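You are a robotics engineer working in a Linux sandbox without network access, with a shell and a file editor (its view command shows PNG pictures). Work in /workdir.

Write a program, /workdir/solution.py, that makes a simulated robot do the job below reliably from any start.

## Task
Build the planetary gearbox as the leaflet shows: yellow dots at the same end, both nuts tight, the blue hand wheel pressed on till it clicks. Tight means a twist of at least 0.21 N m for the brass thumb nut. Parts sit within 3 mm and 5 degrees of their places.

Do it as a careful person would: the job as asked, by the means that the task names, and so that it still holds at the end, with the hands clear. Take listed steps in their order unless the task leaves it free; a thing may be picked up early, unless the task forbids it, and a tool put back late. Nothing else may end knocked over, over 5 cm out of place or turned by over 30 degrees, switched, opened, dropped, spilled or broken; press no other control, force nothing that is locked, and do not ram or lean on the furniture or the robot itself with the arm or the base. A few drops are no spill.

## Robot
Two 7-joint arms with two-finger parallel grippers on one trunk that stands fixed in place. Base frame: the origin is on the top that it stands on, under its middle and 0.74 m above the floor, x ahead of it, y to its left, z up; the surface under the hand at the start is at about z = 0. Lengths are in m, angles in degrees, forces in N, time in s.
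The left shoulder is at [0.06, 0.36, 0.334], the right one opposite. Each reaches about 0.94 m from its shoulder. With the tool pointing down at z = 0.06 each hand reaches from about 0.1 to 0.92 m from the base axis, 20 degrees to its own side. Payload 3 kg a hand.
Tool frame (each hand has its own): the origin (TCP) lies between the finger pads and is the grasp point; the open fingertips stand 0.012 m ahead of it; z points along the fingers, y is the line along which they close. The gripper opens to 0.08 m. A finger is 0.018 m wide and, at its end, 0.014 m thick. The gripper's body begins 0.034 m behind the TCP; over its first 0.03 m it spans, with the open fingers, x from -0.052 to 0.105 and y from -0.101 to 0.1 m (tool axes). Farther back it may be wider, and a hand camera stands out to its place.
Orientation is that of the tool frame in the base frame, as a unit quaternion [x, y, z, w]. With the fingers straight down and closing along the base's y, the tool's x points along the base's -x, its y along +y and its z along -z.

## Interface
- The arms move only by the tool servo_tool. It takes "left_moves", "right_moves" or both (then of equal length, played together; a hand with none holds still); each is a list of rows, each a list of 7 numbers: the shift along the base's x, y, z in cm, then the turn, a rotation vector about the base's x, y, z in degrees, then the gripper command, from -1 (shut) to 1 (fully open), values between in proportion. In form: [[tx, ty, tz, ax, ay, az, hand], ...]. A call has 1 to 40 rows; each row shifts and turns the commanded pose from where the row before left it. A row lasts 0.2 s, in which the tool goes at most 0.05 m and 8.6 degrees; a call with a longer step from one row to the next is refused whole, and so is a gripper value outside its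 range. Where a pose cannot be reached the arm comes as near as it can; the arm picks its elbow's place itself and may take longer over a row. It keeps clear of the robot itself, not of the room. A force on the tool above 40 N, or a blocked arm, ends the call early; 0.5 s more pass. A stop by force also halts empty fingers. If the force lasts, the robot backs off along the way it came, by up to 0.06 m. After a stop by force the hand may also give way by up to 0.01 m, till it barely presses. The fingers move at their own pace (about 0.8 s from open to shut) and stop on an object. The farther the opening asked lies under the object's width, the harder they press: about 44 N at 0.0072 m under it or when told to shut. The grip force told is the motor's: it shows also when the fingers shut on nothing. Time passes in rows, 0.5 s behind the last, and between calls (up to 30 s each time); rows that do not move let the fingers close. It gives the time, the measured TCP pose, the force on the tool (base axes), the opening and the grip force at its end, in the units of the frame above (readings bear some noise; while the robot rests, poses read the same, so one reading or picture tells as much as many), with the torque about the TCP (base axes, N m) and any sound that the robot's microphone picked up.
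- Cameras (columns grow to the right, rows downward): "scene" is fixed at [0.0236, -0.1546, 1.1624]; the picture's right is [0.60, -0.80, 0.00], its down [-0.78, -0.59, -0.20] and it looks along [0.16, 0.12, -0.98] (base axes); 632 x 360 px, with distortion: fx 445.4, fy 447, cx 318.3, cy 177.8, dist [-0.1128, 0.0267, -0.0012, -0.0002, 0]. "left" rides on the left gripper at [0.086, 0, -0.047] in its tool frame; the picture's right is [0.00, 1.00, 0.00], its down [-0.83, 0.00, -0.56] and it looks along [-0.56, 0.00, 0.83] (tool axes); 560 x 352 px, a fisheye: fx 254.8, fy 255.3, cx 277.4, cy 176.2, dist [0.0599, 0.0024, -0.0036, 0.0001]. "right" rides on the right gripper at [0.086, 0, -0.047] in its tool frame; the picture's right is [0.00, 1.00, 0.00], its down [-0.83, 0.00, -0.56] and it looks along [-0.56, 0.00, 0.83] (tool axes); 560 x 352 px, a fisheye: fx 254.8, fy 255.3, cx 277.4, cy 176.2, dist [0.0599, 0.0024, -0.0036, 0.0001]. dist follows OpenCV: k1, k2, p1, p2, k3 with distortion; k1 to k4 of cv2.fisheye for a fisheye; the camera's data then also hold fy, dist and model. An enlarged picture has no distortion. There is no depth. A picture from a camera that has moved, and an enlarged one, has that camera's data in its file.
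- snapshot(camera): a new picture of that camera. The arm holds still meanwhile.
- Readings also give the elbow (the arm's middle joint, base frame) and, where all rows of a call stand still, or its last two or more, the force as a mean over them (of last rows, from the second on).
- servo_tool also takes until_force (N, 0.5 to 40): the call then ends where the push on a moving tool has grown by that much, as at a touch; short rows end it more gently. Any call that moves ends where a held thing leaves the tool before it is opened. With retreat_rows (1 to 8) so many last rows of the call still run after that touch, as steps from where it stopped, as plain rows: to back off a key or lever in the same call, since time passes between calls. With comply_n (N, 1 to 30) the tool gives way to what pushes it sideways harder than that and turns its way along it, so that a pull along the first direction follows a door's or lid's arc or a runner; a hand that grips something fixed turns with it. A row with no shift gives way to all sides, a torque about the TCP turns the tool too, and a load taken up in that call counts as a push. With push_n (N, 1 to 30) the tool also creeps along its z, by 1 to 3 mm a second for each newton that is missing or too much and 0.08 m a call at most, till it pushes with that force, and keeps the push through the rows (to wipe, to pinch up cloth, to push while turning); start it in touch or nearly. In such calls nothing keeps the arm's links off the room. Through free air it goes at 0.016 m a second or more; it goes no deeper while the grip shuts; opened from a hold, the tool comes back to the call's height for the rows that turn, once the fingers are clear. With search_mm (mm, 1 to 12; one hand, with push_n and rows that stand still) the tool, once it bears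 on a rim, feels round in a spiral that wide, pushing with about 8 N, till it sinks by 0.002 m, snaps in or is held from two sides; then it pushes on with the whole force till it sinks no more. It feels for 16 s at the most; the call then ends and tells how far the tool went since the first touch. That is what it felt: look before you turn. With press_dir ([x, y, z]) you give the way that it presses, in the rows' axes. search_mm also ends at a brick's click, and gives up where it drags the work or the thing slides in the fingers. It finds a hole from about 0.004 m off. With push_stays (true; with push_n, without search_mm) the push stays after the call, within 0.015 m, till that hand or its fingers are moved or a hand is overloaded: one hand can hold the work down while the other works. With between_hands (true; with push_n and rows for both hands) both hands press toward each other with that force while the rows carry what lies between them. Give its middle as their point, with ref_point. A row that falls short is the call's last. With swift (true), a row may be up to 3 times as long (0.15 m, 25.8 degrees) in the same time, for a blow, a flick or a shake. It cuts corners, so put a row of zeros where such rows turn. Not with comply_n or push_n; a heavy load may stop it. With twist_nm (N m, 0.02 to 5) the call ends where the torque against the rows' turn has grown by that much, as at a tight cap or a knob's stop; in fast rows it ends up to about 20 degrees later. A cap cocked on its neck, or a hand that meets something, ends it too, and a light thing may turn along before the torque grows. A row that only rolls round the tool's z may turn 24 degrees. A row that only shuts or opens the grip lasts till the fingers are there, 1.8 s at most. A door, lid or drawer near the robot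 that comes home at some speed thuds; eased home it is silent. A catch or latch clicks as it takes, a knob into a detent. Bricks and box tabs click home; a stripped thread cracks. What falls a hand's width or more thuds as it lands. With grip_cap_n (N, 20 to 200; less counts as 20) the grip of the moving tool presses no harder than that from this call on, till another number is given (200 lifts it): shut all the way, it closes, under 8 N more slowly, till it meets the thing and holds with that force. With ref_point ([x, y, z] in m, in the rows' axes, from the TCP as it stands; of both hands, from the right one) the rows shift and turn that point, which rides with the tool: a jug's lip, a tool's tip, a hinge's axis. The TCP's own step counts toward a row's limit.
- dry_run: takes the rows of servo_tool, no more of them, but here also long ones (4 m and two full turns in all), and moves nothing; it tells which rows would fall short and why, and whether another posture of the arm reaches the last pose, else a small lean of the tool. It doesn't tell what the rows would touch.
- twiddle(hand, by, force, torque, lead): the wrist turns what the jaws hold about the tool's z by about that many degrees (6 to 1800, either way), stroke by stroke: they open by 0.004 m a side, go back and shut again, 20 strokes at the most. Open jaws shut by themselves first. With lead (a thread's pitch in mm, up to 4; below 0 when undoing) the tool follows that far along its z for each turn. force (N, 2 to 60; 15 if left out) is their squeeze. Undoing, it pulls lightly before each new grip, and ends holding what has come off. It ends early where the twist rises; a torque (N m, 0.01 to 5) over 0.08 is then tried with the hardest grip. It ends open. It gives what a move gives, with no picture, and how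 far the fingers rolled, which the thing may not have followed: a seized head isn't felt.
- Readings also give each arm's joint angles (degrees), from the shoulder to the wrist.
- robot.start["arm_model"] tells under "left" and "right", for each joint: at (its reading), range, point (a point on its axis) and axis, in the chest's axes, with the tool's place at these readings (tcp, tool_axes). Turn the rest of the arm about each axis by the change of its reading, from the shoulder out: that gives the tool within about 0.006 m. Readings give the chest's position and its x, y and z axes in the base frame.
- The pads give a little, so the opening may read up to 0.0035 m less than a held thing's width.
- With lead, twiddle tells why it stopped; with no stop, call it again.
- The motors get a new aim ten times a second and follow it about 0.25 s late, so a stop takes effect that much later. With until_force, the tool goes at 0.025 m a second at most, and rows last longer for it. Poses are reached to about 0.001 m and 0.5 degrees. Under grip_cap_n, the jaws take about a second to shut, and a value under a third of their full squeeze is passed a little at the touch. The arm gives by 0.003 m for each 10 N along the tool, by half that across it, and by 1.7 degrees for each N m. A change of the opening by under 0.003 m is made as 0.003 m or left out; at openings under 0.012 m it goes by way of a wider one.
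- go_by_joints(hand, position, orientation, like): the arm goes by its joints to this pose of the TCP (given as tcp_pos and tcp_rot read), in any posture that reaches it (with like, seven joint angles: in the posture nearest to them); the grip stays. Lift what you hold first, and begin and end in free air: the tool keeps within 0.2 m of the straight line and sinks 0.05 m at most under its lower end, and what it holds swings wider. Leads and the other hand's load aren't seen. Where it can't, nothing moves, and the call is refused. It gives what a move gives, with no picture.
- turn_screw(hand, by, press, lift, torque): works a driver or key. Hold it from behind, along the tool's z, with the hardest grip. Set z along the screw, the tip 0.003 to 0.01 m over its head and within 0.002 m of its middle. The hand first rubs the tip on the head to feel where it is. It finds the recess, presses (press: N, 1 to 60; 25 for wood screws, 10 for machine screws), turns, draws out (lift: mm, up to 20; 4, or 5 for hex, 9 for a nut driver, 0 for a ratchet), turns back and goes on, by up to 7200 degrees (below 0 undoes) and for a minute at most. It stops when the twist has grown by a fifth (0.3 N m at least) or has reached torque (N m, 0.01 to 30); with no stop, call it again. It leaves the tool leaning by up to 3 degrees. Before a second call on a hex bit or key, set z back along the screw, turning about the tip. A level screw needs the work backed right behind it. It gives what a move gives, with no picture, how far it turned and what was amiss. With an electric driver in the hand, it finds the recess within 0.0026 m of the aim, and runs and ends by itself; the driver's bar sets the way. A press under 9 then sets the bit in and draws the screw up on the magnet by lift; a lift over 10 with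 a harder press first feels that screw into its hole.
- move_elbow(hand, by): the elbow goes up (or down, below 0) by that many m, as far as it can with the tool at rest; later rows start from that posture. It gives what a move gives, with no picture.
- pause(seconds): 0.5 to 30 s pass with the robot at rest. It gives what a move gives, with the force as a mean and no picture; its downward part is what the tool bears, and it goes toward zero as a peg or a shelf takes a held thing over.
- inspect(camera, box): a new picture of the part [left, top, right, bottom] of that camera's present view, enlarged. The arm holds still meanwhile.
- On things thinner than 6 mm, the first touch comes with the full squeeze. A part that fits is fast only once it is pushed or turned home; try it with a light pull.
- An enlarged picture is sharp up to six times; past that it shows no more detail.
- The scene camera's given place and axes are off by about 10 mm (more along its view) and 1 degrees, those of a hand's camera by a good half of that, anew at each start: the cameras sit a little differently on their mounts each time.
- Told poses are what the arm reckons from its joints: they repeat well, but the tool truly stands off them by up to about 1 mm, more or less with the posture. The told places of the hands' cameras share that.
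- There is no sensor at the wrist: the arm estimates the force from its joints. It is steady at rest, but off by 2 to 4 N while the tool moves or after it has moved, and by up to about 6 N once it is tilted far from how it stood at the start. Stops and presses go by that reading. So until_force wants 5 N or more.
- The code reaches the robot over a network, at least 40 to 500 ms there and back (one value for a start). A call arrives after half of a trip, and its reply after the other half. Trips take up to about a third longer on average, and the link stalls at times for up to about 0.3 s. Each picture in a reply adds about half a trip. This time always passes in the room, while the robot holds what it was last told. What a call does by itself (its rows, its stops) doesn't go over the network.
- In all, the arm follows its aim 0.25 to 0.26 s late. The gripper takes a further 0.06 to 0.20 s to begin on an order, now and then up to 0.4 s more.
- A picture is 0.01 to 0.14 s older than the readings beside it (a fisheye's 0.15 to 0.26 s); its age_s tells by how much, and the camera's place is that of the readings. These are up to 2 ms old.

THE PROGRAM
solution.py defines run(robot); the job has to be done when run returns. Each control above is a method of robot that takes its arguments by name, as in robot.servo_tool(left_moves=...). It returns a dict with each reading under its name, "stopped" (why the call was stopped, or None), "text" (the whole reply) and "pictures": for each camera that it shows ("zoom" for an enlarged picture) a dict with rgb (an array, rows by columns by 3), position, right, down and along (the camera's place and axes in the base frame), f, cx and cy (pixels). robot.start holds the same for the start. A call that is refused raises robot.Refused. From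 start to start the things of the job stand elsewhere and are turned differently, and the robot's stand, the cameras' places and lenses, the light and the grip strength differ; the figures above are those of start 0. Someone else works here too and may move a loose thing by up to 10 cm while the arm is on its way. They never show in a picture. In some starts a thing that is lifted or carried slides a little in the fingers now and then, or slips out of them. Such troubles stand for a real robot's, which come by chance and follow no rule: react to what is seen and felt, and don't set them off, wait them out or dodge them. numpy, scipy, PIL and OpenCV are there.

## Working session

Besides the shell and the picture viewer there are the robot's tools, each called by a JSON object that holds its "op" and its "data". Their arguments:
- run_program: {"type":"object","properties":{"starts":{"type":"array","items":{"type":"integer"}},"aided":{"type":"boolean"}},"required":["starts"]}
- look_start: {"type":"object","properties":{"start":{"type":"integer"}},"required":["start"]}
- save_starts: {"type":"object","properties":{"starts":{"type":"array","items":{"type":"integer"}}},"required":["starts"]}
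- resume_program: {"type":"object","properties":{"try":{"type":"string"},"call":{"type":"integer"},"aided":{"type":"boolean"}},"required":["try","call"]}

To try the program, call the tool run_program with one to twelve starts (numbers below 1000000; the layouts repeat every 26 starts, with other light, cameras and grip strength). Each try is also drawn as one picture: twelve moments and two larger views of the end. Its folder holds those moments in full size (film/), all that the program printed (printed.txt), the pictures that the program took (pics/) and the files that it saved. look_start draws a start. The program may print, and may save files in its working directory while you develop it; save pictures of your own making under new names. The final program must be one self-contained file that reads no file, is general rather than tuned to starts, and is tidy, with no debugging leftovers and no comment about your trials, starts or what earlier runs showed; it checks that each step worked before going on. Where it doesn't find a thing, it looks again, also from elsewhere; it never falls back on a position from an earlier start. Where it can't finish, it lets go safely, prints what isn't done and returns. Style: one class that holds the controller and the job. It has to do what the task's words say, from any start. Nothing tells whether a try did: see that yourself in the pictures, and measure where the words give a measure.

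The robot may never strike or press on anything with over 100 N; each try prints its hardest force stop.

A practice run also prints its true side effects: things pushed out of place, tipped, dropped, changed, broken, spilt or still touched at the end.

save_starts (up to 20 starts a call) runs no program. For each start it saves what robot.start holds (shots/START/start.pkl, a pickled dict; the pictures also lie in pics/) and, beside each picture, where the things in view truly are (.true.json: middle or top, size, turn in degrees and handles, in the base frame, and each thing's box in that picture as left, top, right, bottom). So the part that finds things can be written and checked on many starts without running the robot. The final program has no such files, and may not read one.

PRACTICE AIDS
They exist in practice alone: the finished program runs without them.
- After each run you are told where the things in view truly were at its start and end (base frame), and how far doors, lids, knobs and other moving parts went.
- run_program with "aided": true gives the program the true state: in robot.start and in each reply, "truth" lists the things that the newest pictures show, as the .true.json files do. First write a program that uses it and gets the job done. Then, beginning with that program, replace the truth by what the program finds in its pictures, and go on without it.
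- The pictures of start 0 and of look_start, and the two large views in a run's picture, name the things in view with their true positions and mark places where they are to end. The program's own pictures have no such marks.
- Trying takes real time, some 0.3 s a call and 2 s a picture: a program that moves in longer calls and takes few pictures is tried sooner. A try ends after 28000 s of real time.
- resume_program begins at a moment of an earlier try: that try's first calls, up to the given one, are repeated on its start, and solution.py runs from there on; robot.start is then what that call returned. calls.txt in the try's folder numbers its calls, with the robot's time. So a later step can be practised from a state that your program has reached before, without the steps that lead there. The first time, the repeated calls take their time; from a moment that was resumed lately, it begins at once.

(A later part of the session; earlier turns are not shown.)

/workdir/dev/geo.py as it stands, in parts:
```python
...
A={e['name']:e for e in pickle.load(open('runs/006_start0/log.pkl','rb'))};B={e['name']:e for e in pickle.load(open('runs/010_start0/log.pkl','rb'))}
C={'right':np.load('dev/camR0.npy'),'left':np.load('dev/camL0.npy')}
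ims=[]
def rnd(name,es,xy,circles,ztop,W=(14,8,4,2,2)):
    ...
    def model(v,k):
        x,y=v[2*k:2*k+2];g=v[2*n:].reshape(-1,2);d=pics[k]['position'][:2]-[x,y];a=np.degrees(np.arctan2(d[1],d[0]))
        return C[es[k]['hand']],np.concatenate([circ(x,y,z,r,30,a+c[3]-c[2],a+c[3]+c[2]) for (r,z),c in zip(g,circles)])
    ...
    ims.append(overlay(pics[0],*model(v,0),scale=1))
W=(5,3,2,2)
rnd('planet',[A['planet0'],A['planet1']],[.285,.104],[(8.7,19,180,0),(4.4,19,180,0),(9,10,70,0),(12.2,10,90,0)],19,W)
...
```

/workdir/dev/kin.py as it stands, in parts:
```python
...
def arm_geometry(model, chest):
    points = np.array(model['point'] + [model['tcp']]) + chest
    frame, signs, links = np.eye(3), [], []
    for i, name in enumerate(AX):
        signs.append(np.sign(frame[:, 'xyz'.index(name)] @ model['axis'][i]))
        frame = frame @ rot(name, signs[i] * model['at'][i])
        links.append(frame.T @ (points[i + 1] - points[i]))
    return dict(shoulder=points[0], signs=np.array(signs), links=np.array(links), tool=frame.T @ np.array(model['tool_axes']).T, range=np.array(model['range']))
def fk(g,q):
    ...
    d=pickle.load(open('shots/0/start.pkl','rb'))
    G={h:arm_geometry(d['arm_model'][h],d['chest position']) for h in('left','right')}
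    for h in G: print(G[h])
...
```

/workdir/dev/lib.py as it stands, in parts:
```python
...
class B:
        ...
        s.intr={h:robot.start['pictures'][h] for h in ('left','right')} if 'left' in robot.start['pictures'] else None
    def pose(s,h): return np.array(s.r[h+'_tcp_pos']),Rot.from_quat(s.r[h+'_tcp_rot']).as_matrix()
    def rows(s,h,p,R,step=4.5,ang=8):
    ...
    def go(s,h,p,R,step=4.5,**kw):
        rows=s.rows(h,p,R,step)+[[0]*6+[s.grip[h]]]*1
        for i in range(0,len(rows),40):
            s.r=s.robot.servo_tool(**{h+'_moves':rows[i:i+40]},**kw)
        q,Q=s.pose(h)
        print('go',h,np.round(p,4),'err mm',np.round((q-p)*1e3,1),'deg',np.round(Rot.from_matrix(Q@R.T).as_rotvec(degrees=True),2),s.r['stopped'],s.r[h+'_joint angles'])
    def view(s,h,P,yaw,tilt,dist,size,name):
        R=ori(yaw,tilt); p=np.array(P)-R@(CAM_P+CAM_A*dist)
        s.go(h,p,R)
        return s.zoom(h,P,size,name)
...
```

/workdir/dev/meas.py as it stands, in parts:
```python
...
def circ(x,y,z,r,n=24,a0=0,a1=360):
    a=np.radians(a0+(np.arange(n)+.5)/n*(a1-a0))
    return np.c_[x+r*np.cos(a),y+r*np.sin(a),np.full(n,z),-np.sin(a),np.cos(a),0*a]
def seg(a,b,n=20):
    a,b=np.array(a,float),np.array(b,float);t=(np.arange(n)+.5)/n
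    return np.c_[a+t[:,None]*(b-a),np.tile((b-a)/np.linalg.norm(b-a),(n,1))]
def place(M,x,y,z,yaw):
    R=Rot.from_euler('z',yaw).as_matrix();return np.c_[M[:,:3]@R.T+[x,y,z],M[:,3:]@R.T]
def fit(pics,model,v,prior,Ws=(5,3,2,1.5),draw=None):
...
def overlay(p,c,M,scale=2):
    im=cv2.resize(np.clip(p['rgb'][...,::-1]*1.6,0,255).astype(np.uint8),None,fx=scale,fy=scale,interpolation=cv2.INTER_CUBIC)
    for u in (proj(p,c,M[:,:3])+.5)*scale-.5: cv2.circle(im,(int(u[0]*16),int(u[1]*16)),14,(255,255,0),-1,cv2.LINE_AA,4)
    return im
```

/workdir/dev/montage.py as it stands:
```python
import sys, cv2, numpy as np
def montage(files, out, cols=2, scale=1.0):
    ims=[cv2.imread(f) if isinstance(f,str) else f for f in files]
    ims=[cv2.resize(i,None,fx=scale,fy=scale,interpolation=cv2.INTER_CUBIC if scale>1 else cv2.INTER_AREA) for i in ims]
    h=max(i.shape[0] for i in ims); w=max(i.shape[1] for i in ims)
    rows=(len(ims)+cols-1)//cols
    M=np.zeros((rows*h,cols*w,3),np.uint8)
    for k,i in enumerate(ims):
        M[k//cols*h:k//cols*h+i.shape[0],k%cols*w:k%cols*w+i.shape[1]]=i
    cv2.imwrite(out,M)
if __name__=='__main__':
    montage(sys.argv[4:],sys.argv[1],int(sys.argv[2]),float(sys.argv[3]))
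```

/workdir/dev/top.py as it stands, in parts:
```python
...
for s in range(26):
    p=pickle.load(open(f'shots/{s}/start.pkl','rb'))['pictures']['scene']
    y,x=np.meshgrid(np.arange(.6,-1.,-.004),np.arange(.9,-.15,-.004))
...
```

View /workdir/dev/m.png

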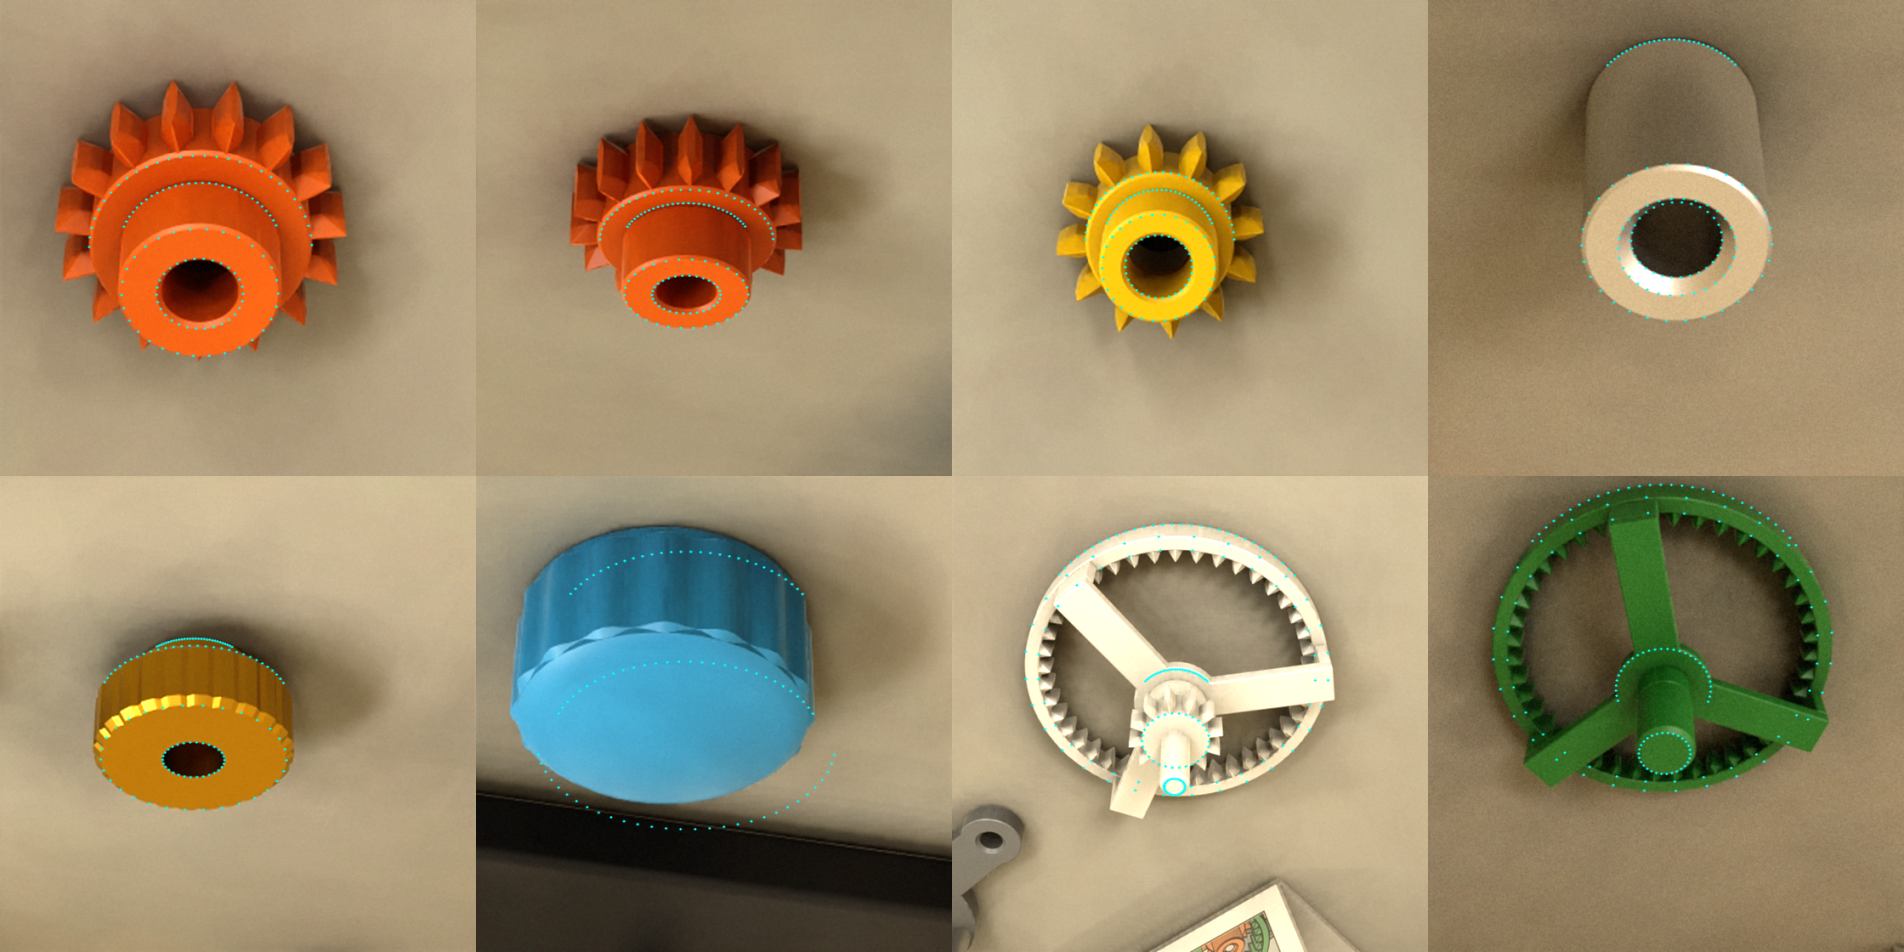

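```bash
cd /workdir; export OMP_NUM_THREADS=1
python3 - <<'E'
s=open('dev/geo.py').read()
s=s[:s.index("W=(5,3,2,2)")]+'''
rnd('wheel',[B['wheel0'],B['wheel1']],[.3215,-.0485],[(19,19,90,180),(19.5,0,60,0),(19.5,18,70,0)],20,(12,8,5,4))
def bridge(name,es,xy,yaw,g0,extra):
    pics=[e['pic'] for e in es];n=len(es);g0=np.array(g0)/1e3
    def model(v,k):
        x,y,a=v[3*k:3*k+3];g=v[3*n:];z=.008
        rd,rh,re,w,xd,rdot,d1,d2,ri=g[:9]
        M=[circ(0,0,z,rd,16,30,150),circ(0,0,z,rd,16,210,330),circ(0,0,z,rh,30),circ(d1,0,z,re,14,-110,110),circ(-d2,0,z,re,14,70,290),circ(xd,0,z,rdot,16),circ(d1,0,z,ri,14),circ(-d2,0,z,ri,14)]
        for s in(1,-1): M+=[seg((.033,s*w,z),(.06,s*w,z),10),seg((-.033,s*w,z),(-.053,s*w,z),10)]
        M+=extra(g[9:])
        return C[es[k]['hand']],place(np.concatenate(M),x,y,0,a)
    v=np.r_[np.tile([*xy,np.radians(yaw)],n),g0]
    v=fit(pics,model,v,lambda v:np.r_[(v[3*n:]-g0)/.003],Ws=(8,5,3,2,1.5))
    print(name,v[:3*n]*1e3,(v[3*n:]*1e3).round(2).tolist());ims.append(overlay(pics[0],*model(v,0),scale=1))
u=lambda a:np.array([np.cos(np.radians(a)),np.sin(np.radians(a))])*.004
bridge('red',[A['red0'],A['red1']],np.array([.446,-.319])-u(105),105,[23.5,18.3,11.3,10,54,4.5,70,62,5.5,10.5,3],lambda g:[circ(0,0,g[1],g[0],30)])
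bridge('pin',[A['pinb0'],A['pinb1']],np.array([.442,-.114])-u(-86),-86,[31.5,14.5,11.3,10,54,4.5,70,62,5.5,27,26,2.8],lambda g:[circ(g[0]*np.cos(a),g[0]*np.sin(a),g[1],g[2],14) for a in np.radians([0,120,240])])
def box(x0,x1,y0,y1,z0,z1):
    import itertools
    o=[]
    for y,z in itertools.product((y0,y1),(z0,z1)):o.append(seg((x0,y,z),(x1,y,z)))
    for x,z in itertools.product((x0,x1),(z0,z1)):o.append(seg((x,y0,z),(x,y1,z),8))
    return np.concatenate(o)
M=np.r_[circ(0,0,0,.05,40),circ(0,0,.05,.05,40),box(-.08,.09,-.025,.025,.085,.1),seg((.03,0,.1),(.03,0,.4),40)]
for n in('mast0','mast1'): ims.append(overlay(B[n]['pic'],C['left'],M,1))
M=np.r_[circ(.06,-.36,0,.075,40),circ(.06,-.36,.14,.06,40),circ(.06,-.36,.27,.06,40),box(-.094,.0,-.455,-.265,0,.03)]
ims.append(overlay(B['foot']['pic'],C['left'],M,1))
montage(ims,'dev/m.png',3,1)
'''
open('dev/geo2.py','w').write(s)
E
python3 dev/geo2.py
```

```text
rms 0.5480445842327514 med 0.19992806357970264
wheel [320.52 -43.33 319.7  -42.89] [[19.78, 19.0], [17.47, -1.82], [18.42, 18.79]]
rms 0.28218961467990544 med 0.17475123152602837
red [ 446.45 -323.65 1841.53  448.14 -322.6  1839.63] [23.7, 17.41, 11.33, 9.83, 52.81, 4.59, 69.23, 61.36, 4.1, 10.41, 2.68]
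rms 0.32655995361050716 med 0.24322855015263797
pin [  441.08  -109.99 -1505.35   442.24  -109.5  -1506.36] [32.17, 13.98, 11.36, 9.89, 52.7, 4.53, 69.23, 61.5, 4.14, 26.81, 25.15, 3.98]
```

View /workdir/dev/m.png

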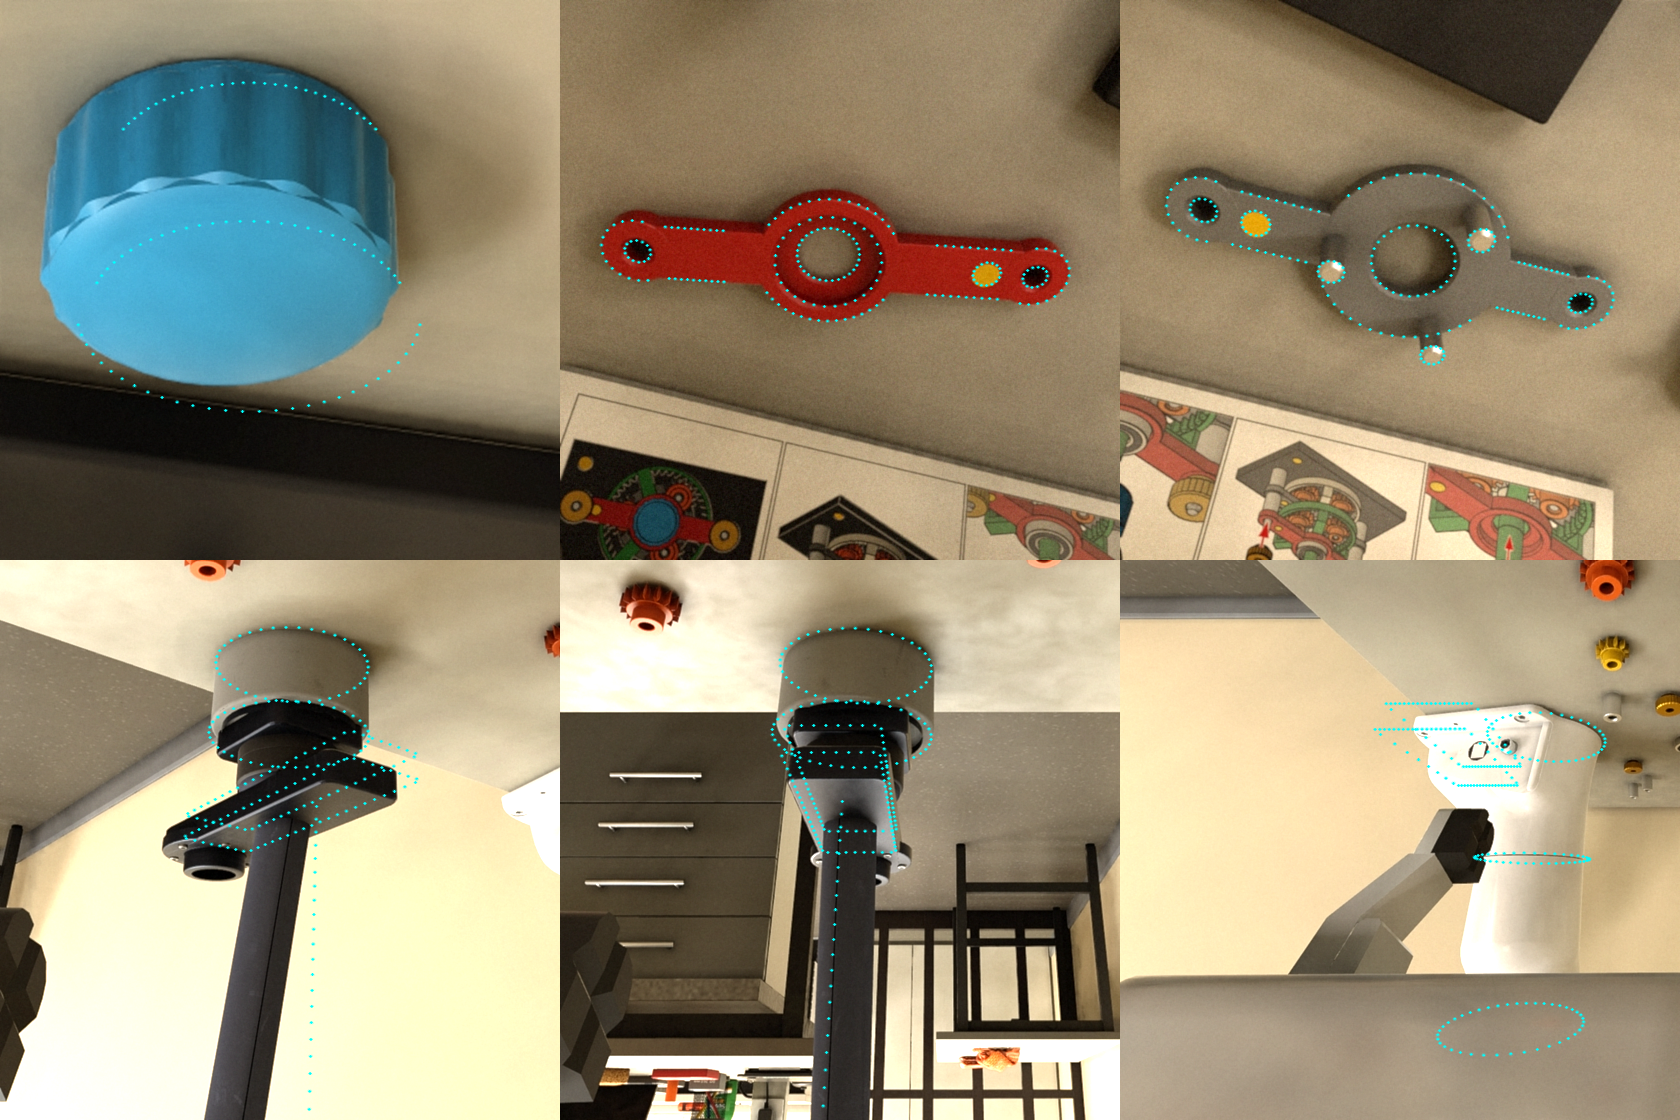

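```bash
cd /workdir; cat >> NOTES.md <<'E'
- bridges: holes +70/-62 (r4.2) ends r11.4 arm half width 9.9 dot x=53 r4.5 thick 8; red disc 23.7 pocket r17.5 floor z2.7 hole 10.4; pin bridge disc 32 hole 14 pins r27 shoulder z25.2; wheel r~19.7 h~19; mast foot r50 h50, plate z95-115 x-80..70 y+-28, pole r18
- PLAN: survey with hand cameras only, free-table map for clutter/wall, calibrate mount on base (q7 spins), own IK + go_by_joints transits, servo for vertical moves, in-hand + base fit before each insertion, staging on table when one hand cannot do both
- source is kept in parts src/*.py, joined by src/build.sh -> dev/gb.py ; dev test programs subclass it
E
mkdir -p src; cat > src/a_head.py <<'E'
"""Builds the planetary gearbox of the leaflet with two arms and their hand cameras.

Parts are found by fitting their edges to enlarged pictures. Before each part goes
on, the same camera measures both the part in the fingers and the base under it.
Lengths are in m and angles in degrees, but the shapes of the parts are in mm.
"""
from types import SimpleNamespace

import cv2
import numpy as np
from scipy import ndimage
from scipy.optimize import least_squares
from scipy.spatial.distance import cdist
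from scipy.spatial.transform import Rotation

MM = 0.001
HANDS = ('left', 'right')


# ---------------------------------------------------------------- geometry

def turn(axis, degrees):
    """Rotation matrices about a base axis."""
    a = np.radians(np.asarray(degrees, float))
    i, j = {'x': (1, 2), 'y': (2, 0), 'z': (0, 1)}[axis]
    m = np.tile(np.eye(3), a.shape + (1, 1))
    m[..., i, i] = m[..., j, j] = np.cos(a)
    m[..., j, i] = np.sin(a)
    m[..., i, j] = -np.sin(a)
    return m


def frame(position=(0, 0, 0), rotation=np.eye(3)):
    """Poses as 4 x 4 matrices."""
    shape = np.broadcast_shapes(np.shape(position)[:-1], np.shape(rotation)[:-2])
    pose = np.tile(np.eye(4), shape + (1, 1))
    pose[..., :3, :3], pose[..., :3, 3] = rotation, position
    return pose


def upright(position, yaw=0.0):
    return frame(position, turn('z', yaw))


def pointing_down(position, yaw=0.0, lean=0.0):
    """Tool poses; at yaw 0 the camera looks along +x, and lean turns it downward."""
    return frame(position, turn('z', yaw) @ turn('y', 180.0 + np.asarray(lean)))


def shifted(pose, by):
    return frame(pose[..., :3, 3] + by, pose[..., :3, :3])


def raised(pose, by):
    return shifted(pose, [0, 0, by])


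def nudged(pose, step):
    """A pose shifted along its own axes and turned about them (radians)."""
    return pose @ frame(step[:3], Rotation.from_rotvec(step[3:]).as_matrix())


def difference(a, b):
    """The step for nudged() that leads from pose a to pose b."""
    d = inverse(a) @ b
    return np.r_[d[:3, 3], Rotation.from_matrix(d[:3, :3]).as_rotvec()]


def inverse(pose):
    return np.linalg.inv(pose)


def transposed(m):
    return np.swapaxes(m, -1, -2)


def carry(pose, points):
    return points @ transposed(pose[..., :3, :3]) + pose[..., None, :3, 3]


def yaw_of(pose):
    return np.degrees(np.arctan2(-pose[..., 0, 1], pose[..., 1, 1]))


def length(v):
    return np.linalg.norm(v, axis=-1)


def unit(v):
    return v / (length(v)[..., None] + 1e-12)


def heading(degrees):
    a = np.radians(degrees)
    return np.stack([np.cos(a), np.sin(a), 0 * a], -1)


def apart(a, b):
    """Level distance between two poses."""
    return length(a[..., :2, 3] - b[..., :2, 3])


def lattice(*axes):
    return np.stack(np.meshgrid(*axes, indexing='ij'), -1).reshape(-1, len(axes)).astype(float)


# ---------------------------------------------------------------- the parts

ALWAYS, NEAR, FAR = 0, 1, -1  # on which side of a part an edge shows


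def circle(radius, z, at=(0, 0), side=ALWAYS, span=(0, 360), count=40):
    """Edge samples: point, tangent and side."""
    a = span[0] + (np.arange(count) + 0.5) / count * (span[1] - span[0])
    return np.c_[(heading(a) * radius + [*at, z]) * MM, heading(a + 90), np.full(count, side)]


def line(a, b, z, side=ALWAYS, count=12):
    a, b = np.array([*a, z]) * MM, np.array([*b, z]) * MM
    points = a + (np.arange(count)[:, None] + 0.5) / count * (b - a)
    return np.c_[points, np.tile([*unit(b - a), side], (count, 1))]


def shape(edges, columns, **more):
    """A part: its edges, and the upright columns (x, y, radius, foot, top) that fill it."""
    columns = np.array(columns, float) * MM
    return SimpleNamespace(edges=np.concatenate(edges), columns=columns, height=columns[:, 4].max(),
                           radius=(length(columns[:, :2]) + columns[:, 2]).max(), **more)


POSTS = ((70, 0), (-62, 0))
PINS = [tuple(27 * heading(a)[:2]) for a in (0, 120, 240)]
PLATE = ((90, -55), (90, 55), (-90, 55), (-90, -55))
BRIDGE_EDGES = [circle(4.5, 8, (53, 0), count=20),
                circle(11.4, 7.8, POSTS[0], FAR, (-110, 110), 16), circle(11.4, 7.8, POSTS[1], FAR, (70, 290), 16),
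                circle(11.4, 0.3, POSTS[0], NEAR, (-110, 110), 16), circle(11.4, 0.3, POSTS[1], NEAR, (70, 290), 16),
                *[line(a, b, z, side) for z, side in ((7.8, FAR), (0.3, NEAR)) for a, b in (
                    ((34, -9.9), (62, -9.9)), ((62, 9.9), (34, 9.9)),
                    ((-54, -9.9), (-34, -9.9)), ((-34, 9.9), (-54, 9.9)))],
                *[circle(4.2, 7, post, count=12) for post in POSTS]]
BRIDGE_COLUMNS = [(x, 0, 11.4, 0, 8) for x in (-62, -51, -40, -29, 29, 39, 49, 60, 70)]
RING_EDGES = [circle(48.3, 9.7, count=80), circle(48.3, 0.5, side=NEAR, count=80), circle(44.2, 10, count=80)]
RING_COLUMNS = [(0, 0, 48.5, 0, 0), (0, 0, 12.5, 19, 24.3)]

# mark: height, then circles (x, y, radius) by which a part is spotted on the table.
# tint: radius of the sampled ring, then log(red / green) and log(blue / green) against the table.
# grip: width between the pads, and height of the TCP over the part's foot.
PARTS = {
    'base': shape(
        [circle(6.1, 12, (74.5, -36), count=32), circle(4, 43.2, count=20),
         *[circle(4, 30.2, pin, count=20) for pin in PINS],
         *[line(PLATE[i - 1], PLATE[i], z, side, 30) for i in range(4) for z, side in ((11.2, FAR), (0.8, NEAR))]],
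        [(0, 0, 4, 0, 44.5), *[(*pin, 4, 0, 31.5) for pin in PINS], *[(*post, 4, 0, 99) for post in POSTS],
         *[(x, y, 12, 0, 10) for x, y in lattice(np.linspace(-79, 79, 9), np.linspace(-44, 44, 5))]],
        mark=(12, (74.5, -36), (6.1,)), tint=(3, 0.2, -1.6), count=1),
    'sun gear': shape(
        [circle(7.1, 19), circle(4.5, 18.8), circle(7.4, 10, side=NEAR), circle(9.5, 9.8)],
        [(0, 0, 7.4, 0, 19), (0, 0, 13.5, 0, 8)],
        mark=(19, (0, 0), (7.3, 4.4)), tint=(5.8, 0.15, -1.5), count=1, grip=(14.8, 23.5)),
    'planet gear': shape(
        [circle(8.7, 19), circle(4.6, 18.9), circle(9, 10, side=NEAR), circle(12.3, 10)],
        [(0, 0, 9, 0, 19), (0, 0, 16.5, 0, 8)],
        mark=(19, (0, 0), (8.8, 4.4)), tint=(6.6, 0.8, -0.9), count=6, grip=(18, 23.5)),
    'lower ring gear': shape(
        [*RING_EDGES, circle(9.5, 43.3), circle(2.8, 63.8, count=12)],
        [*RING_COLUMNS, (0, 0, 13.5, 34, 41), (0, 0, 4, 43, 64)],
        mark=(10, (0, 0), (48.3, 44.2)), tint=(46.2, 0, 0), count=1, grip=(8, 57.5)),
    'spacer sleeve': shape(
        [circle(8.8, 25), circle(5.5, 25.4), circle(4.3, 24.2), circle(8.8, 0.4, side=NEAR)],
        [(0, 0, 8.8, 0, 25.4)],
        mark=(25, (0, 0), (8.8, 4.8)), tint=(7.1, 0, 0), count=4, grip=(17.6, 22)),
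    'pin bridge': shape(
        [*BRIDGE_EDGES, circle(14, 8), *[circle(4, 25.2, pin, count=12) for pin in PINS],
         *[circle(32, z, side=side, span=(a, a + 130), count=24)
           for a in (25, 205) for z, side in ((7.8, FAR), (0.3, NEAR))]],
        [*BRIDGE_COLUMNS, (0, 0, 32, 0, 8), *[(*pin, 4, 0, 26) for pin in PINS]],
        mark=(8, (53, 0), (4.5,)), tint=(2, 0.2, -1.6), count=1, grip=(64, 14)),
    'upper ring gear': shape(
        [*RING_EDGES, circle(6.2, 53.3), circle(12.5, 24.3)],
        [*RING_COLUMNS, (0, 0, 7.5, 24, 53.3)],
        mark=(10, (0, 0), (48.3, 44.2)), tint=(46.2, -0.8, -0.7), count=1, grip=(15, 47)),
    'bearing bridge': shape(
        [*BRIDGE_EDGES, circle(17.6, 7.5), circle(10.4, 2.7),
         *[circle(23.7, z, side=side, span=(a, a + 120), count=24)
           for a in (30, 210) for z, side in ((7.8, FAR), (0.3, NEAR))]],
        [*BRIDGE_COLUMNS, (0, 0, 23.7, 0, 2.5)],
        mark=(8, (53, 0), (4.5,)), tint=(2, 0.2, -1.6), count=1, grip=(47.4, 14)),
    'ball bearing': shape(
        [circle(17.3, 10.8), circle(14.5, 11), circle(10.5, 11), circle(7.7, 10.8), circle(17.5, 0.4, side=NEAR)],
        [(0, 0, 17.5, 0, 11)],
        mark=(11, (0, 0), (17.3, 14.5, 10.5, 7.7)), tint=(16, 0, 0), count=1, grip=(35, 18)),
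    'thumb nut': shape(
        [circle(12.9, 15), circle(4.3, 15), circle(13.7, 5.3, side=NEAR)],
        [(0, 0, 14, 5, 15)],
        mark=(15, (0, 0), (13.4, 4.3)), tint=(9, 0.3, -1.5), count=2, grip=(28, 17)),
    'hand wheel': shape(
        [circle(19.2, 19, side=FAR, count=60), circle(19.3, 18, side=NEAR), circle(19.5, 0.5, side=NEAR, count=60)],
        [(0, 0, 20, 0, 19.5)],
        mark=(19, (0, 0), (19.4,)), tint=(12, -0.9, 0.4), count=1, grip=(39.5, 17)),
}


# ---------------------------------------------------------------- the robot

JOINT_AXES = 'zyzyzyz'
CAMERA_TURN = np.array([[0, -0.8273, -0.5617], [1, 0, 0], [0, -0.5617, 0.8273]])
PARKED = np.array([0, -40, 0, 100, 0, 80, -30.0])

# Balls that cover an arm: link (7 is the tool), centre in that link's frame, radius.
ARM_BALLS = np.array([
    *[(0, 0, y, 0, 0.06) for y in (-0.075, 0, 0.075)], (1, 0, 0, 0.11, 0.062), (1, 0, 0, 0.17, 0.06),
    (1, 0, 0, 0.23, 0.06), (2, 0.03, 0, -0.03, 0.06), *[(3, 0, y, 0, 0.056) for y in (-0.06, 0, 0.06)],
    (3, -0.06, 0, 0.06, 0.06), (3, -0.0825, 0, 0.12, 0.06), (4, 0, 0, -0.19, 0.06),
    *[(4, 0, y, z, r) for s in (-1, 1)
      for y, z, r in ((0.05 * s, -0.15, 0.04), (0.075 * s, -0.08, 0.035), (0.08 * s, 0, 0.05))],
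    (5, 0, 0, 0, 0.055), (5, -0.088, 0, -0.01, 0.046), (5, -0.088, 0, 0.04, 0.046),
    (7, 0, 0, -0.125, 0.046), (7, 0, 0, -0.09, 0.036),
    *[(7, 0, y, z, 0.032) for y in (-0.072, -0.04, 0.04, 0.072) for z in (-0.085, -0.125)]])
ARM_LINKS = ARM_BALLS[:, 0].astype(int)

# Points on the gripper's body, its side box and its camera, and on one finger with the jaws shut.
BODY_POINTS = MM * np.concatenate([
    lattice(np.linspace(-16, 16, 5), np.linspace(-98, 98, 25), [-35]),
    lattice([-21, 21], np.linspace(-101, 101, 26), [-44, -60]),
    lattice([-10, 0, 10], [-102, 102], [-44, -60]),
    lattice([-52, -44, -36, -28], [-16, -8, 0, 8, 16], [-46]), lattice([-52], [-16, 0, 16], [-62, -82]),
    [(x, y, z) for y in (-13, -4, 4, 13)
     for x, z in ((69, -62), (76, -57), (84, -52), (91, -47), (98, -57), (105, -68), (84, -82))],
    [(x, 0, -95 + x / 2.4) for x in range(30, 70, 7)]])
FINGER_POINTS = MM * np.concatenate([
    lattice(np.linspace(-9, 9, 5), np.linspace(0, 14, 4), [12]), lattice([-9, 0, 9], [0, 7, 14], [-5]),
    lattice([-10, 0, 10], [20], [-16]), lattice([-10, 0, 10], [12, 26], [-27])])

# Balls that cover the mast, and the foot of an arm (from the ground under its shoulder).
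MAST_BALLS = np.array([(0, 0, 0.01, 0.055), (0, 0, 0.04, 0.053), (-0.05, 0, 0.95, 0.13),
                       *[(x, y, 0.105, 0.018) for x in np.linspace(-0.07, 0.058, 7) for y in (-0.015, 0.015)],
                       *[(-0.02 * z, 0, z, 0.026) for z in np.arange(0.13, 0.85, 0.03)]])
FOOT_BALLS = np.array([(0, 0, 0, 0.075), (0, 0, 0.04, 0.068), *[(0, 0, z, 0.059) for z in (0.08, 0.12, 0.16, 0.2, 0.24, 0.28)],
                       *[(x, y, 0.02, 0.055) for x in (-0.05, -0.1) for y in (-0.04, 0.04)], (-0.06, 0, 0.08, 0.06)])

# The map of the table top: corner, cell size and number of cells along x and y.
MAP_CORNER, MAP_CELL, MAP_SHAPE = np.array([-0.06, -1.0]), 0.0025, (340, 680)

E
cat > src/b_motion.py <<'E'

class GearboxBuilder:
    """The controller of both arms, and the job."""

    def __init__(self, robot):
        self.robot = robot
        self.now = robot.start
        self.random = np.random.default_rng(0)
        self.arms = {hand: self.arm_of(hand) for hand in HANDS}
        self.loose = []      # parts seen on the table
        self.fitted = []     # (kind, pose on the base) of what is built
        self.base = None
        self.bare = np.zeros(MAP_SHAPE, bool)
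        self.clutter = None  # signed distance to whatever is neither bare table nor a part
        self.wall_x, self.wall_y = 0.70, -0.52

    # ------------------------------------------------------------ kinematics

    def arm_of(self, hand):
        """Link lengths, camera and state of one arm."""
        model = self.now['arm_model'][hand]
        points = np.array(model['point'] + [model['tcp']]) + self.now['chest position']
        axes, signs, links = np.eye(3), [], []
        for i, name in enumerate(JOINT_AXES):
            signs.append(np.sign(axes[:, 'xyz'.index(name)] @ model['axis'][i]))
            axes = axes @ turn(name, signs[i] * model['at'][i])
            links.append(axes.T @ (points[i + 1] - points[i]))
        lens = self.now['pictures'][hand]
        offset = (lens['position'] - self.now[hand + '_tcp_pos']) @ self.camera_axes(lens) @ CAMERA_TURN.T
        return SimpleNamespace(
            shoulder=points[0], signs=np.array(signs), links=np.array(links), limits=np.array(model['range']),
            tool=axes.T @ np.array(model['tool_axes']).T, lens=lens, told_mount=frame(offset, CAMERA_TURN),
            mount=frame(offset, CAMERA_TURN), calibrated=False, aim=self.tool(hand), opening=0.08, load=None)

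    def tool(self, hand):
        return frame(self.now[hand + '_tcp_pos'], Rotation.from_quat(self.now[hand + '_tcp_rot']).as_matrix())

    def joints(self, hand):
        return np.array(self.now[hand + '_joint angles'])

    def link_poses(self, hand, joints):
        """Poses of the seven links and the tool, for rows of joint angles."""
        arm = self.arms[hand]
        angles = np.atleast_2d(joints) * arm.signs
        axes, point, poses = np.eye(3), arm.shoulder, []
        for i, name in enumerate(JOINT_AXES):
            axes = axes @ turn(name, angles[:, i])
            poses.append(frame(point, axes))
            point = point + axes @ arm.links[i]
        return np.stack(poses + [frame(point, axes @ arm.tool)], 1)

    def solutions(self, hand, pose):
        """All postures that reach a tool pose, for a fine sweep of the last joint."""
        arm = self.arms[hand]
        upper, fore = arm.links[1] + arm.links[2], arm.links[3] + arm.links[4]
        roll = np.arange(*arm.limits[6], 2.0) * arm.signs[6]
        flange = pose[:3, :3] @ arm.tool.T
        wrist = flange @ turn('z', -roll)
        span = pose[:3, 3] - flange @ arm.links[6] - wrist @ arm.links[5] - arm.shoulder
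        a, b = length(upper), length(fore)
        with np.errstate(invalid='ignore', divide='ignore'):
            elbow = np.degrees(np.arccos((length(span) ** 2 - a * a - b * b) / (2 * a * b))
                               + np.arctan2(upper[0], upper[2]) - np.arctan2(fore[0], fore[2]))
            bend = turn('y', elbow)
            own, span, pin = unit(upper + bend @ fore), unit(span), wrist[:, :, 1]
            along, slant = (bend[:, :, 2] * own).sum(1), (pin * span).sum(1)
            across = pin - slant[:, None] * span
            swing = np.arccos(-along * slant / (np.sqrt(1 - along ** 2) * length(across)))[:, None]
            own_side, across, found = unit(bend[:, :, 2] - along[:, None] * own), unit(across), []
            for way in (1, -1):
                side = np.cos(swing) * across + way * np.sin(swing) * np.cross(span, across)
                top = (np.stack([span, side, np.cross(span, side)], 2)
                       @ np.stack([own, own_side, np.cross(own, own_side)], 1))
                rest = transposed(top @ bend) @ wrist
                for flip in (1, -1):
                    found.append(np.c_[np.degrees(np.c_[
                        np.arctan2(flip * top[:, 1, 2], flip * top[:, 0, 2]), flip * np.arccos(top[:, 2, 2]),
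                        np.arctan2(flip * top[:, 2, 1], -flip * top[:, 2, 0]), np.radians(elbow),
                        np.arctan2(-rest[:, 0, 1], rest[:, 1, 1]), np.arctan2(-rest[:, 2, 0], rest[:, 2, 2])]), roll])
            middle = arm.limits.mean(1)
            joints = (np.concatenate(found) * arm.signs - middle + 180) % 360 - 180 + middle
            return joints[self.limit_room(hand, joints) > 1.5]

    def limit_room(self, hand, joints):
        limits = self.arms[hand].limits
        return np.minimum(joints - limits[:, 0], limits[:, 1] - joints).min(-1)

    # ------------------------------------------------------------ clearance

    @staticmethod
    def other(hand):
        return HANDS[1 - HANDS.index(hand)]

    @staticmethod
    def hand_points(opening):
        finger = FINGER_POINTS + [0, opening / 2, 0]
        return np.concatenate([BODY_POINTS, finger, finger * [1, -1, 1]])

    @staticmethod
    def columns_of(kind, pose):
        """The columns of a part that stands at a pose."""
        columns = PARTS[kind].columns
        feet = carry(pose, columns[:, [0, 1, 3]])
        return np.c_[feet[:, :2], columns[:, 2], feet[:, 2], feet[:, 2] + columns[:, 4] - columns[:, 3]]

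    def columns(self, without=None):
        """The columns of all known parts."""
        things = [(part.kind, part.pose) for part in self.loose if part is not without]
        if self.base is not None:
            things += [('base', self.base)] + [(kind, self.base @ seat) for kind, seat in self.fitted]
        return np.concatenate([np.empty((0, 5))] + [self.columns_of(*thing) for thing in things])

    def ball_centres(self, poses):
        links = poses[:, ARM_LINKS]
        return np.einsum('nkij,kj->nki', links[..., :3, :3], ARM_BALLS[:, 1:4]) + links[..., :3, 3]

    def robot_balls(self, hand, other_joints=None):
        """Balls that cover what this hand's arm must keep off: mast, feet and the other arm."""
        other = self.other(hand)
        poses = self.link_poses(other, self.joints(other) if other_joints is None else other_joints)
        gripper = carry(poses[0, 7], np.array([[0, -0.06, -0.03], [0, 0, -0.03], [0, 0.06, -0.03], [0.07, 0, -0.06]]))
        feet = [FOOT_BALLS + [*self.arms[side].shoulder[:2], 0, 0] for side in HANDS]
        return np.concatenate([MAST_BALLS, np.c_[self.ball_centres(poses)[0], ARM_BALLS[:, 4]],
                               np.c_[gripper, np.full(4, 0.055)], *feet])

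    @staticmethod
    def ball_gap(points, radii, balls):
        """Least gap between balls and each row of points."""
        flat = points.reshape(-1, 3)
        reach = balls[:, 3:] + np.max(radii) + 0.06
        balls = balls[((balls[:, :3] > flat.min(0) - reach) & (balls[:, :3] < flat.max(0) + reach)).all(1)]
        if not len(balls):
            return np.full(len(points), 0.06)
        return ((cdist(flat, balls[:, :3]) - balls[:, 3]).min(1).reshape(points.shape[:2]) - radii).min(1)

    @staticmethod
    def column_gap(points, radii, columns):
        """Least gap between columns, taken as reaching down to the table, and each row of points."""
        flat = points.reshape(-1, 3)
        reach = np.max(radii) + 0.04
        low, high = flat.min(0) - reach, flat.max(0) + reach
        columns = columns[((columns[:, :2] + columns[:, 2:3] > low[:2]) & (columns[:, :2] - columns[:, 2:3] < high[:2])).all(1)
                          & (columns[:, 4] > low[2])]
        if not len(columns):
            return np.full(len(points), 0.04)
        beside, above = cdist(flat[:, :2], columns[:, :2]) - columns[:, 2], flat[:, 2:] - columns[:, 4]
        gap = np.where((beside > 0) & (above > 0), np.hypot(beside, above), np.maximum(beside, above))
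        return (gap.min(1).reshape(points.shape[:2]) - radii).min(1)

    def room_gap(self, points, radii):
        """Least gap between the walls or the clutter on the table and each row of points."""
        x, y, z = np.moveaxis(points, -1, 0)
        gap = np.minimum(np.minimum(self.wall_x - x, x + 0.45), y - self.wall_y)
        if self.clutter is None:
            outside, height = 0.48 - x, 0.0
            gap = np.minimum(gap, z - 0.12)
        else:
            cells = (points[..., :2].reshape(-1, 2) - MAP_CORNER).T / MAP_CELL
            outside, height = ndimage.map_coordinates(self.clutter, cells, order=1, mode='nearest').reshape(z.shape), 0.07
        over = np.maximum((z - height + 1.4 * outside) / 1.72, z - 0.28)
        return (np.minimum(gap, np.maximum(outside, over)) - radii).min(1)

    def hand_gap(self, hand, poses, opening, columns, other_joints=None):
        """Gaps of the gripper at some poses: to the parts, and to the room and the robot."""
        points = carry(poses, self.hand_points(opening))
        table = points[:, :len(BODY_POINTS), 2].min(1)
        robot = self.ball_gap(points, 0, self.robot_balls(hand, other_joints))
        return np.minimum(self.column_gap(points, 0, columns), table), np.minimum(self.room_gap(points, 0), robot)

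    def arm_gap(self, hand, joints, other_joints=None):
        """Gap of the arm's links to the room, the parts and the rest of the robot."""
        centres, radii = self.ball_centres(self.link_poses(hand, joints)), ARM_BALLS[:, 4]
        moving, outer, inner = ARM_LINKS > 1, ARM_LINKS > 3, ARM_LINKS < 2
        own = length(centres[:, outer, None] - centres[:, None, inner]) - radii[outer, None] - radii[inner]
        return np.min([self.room_gap(centres[:, moving], radii[moving]), own.min((1, 2)),
                       self.ball_gap(centres[:, moving], radii[moving], self.robot_balls(hand, other_joints)),
                       self.column_gap(centres[:, outer], radii[outer], self.columns()) + 0.02,
                       (centres[..., 2] - radii).min(1) - 0.02], 0)

    def travel_gap(self, hand, joints):
        """Gap of the whole arm and its load in free air."""
        arm = self.arms[hand]
        tools = self.link_poses(hand, joints)[:, 7]
        points = self.hand_points(arm.opening)[::3]
        if arm.load:
            columns = PARTS[arm.load.kind].columns
            rim = columns[:, None, [0, 1, 3]] + columns[:, None, 2:3] * heading(np.arange(0, 360, 30))
            points = np.r_[points, carry(arm.load.pose, rim.reshape(-1, 3))]
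        points = carry(tools, points)
        return np.min([self.arm_gap(hand, joints), self.room_gap(points, 0), points[..., 2].min(1) - 0.02,
                       self.ball_gap(points, 0, self.robot_balls(hand)),
                       self.column_gap(points, 0, self.columns())], 0)

    # ------------------------------------------------------------ planning

    def posture(self, hand, poses, other_joints=None):
        """The best (cost, joints) at the first pose from which the arm can follow the others, or None."""
        first = trail = cost = None
        for pose in poses:
            joints = self.solutions(hand, pose)
            joints = joints[(joints[:, 5] < 140) & (joints[:, 3] > 32)]
            if len(joints):
                gap = self.arm_gap(hand, joints, other_joints)
                joints, gap = joints[gap > 0.008], gap[gap > 0.008]
            if not len(joints):
                return None
            strain = (np.clip(1 - self.limit_room(hand, joints) / 20, 0, 1) ** 2
                      + 2 * np.clip(1 - gap / 0.05, 0, 1) ** 2 + np.clip(1 - joints[:, 3] / 70, 0, 1))
            if first is None:
                first, trail = joints, joints
                cost = (strain + length(joints[:, [0, 2, 4]] * [0.3, 1, 1]) / 150
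                        + length(joints - self.joints(hand)) / 500)
                continue
            steps = cdist(trail, joints)
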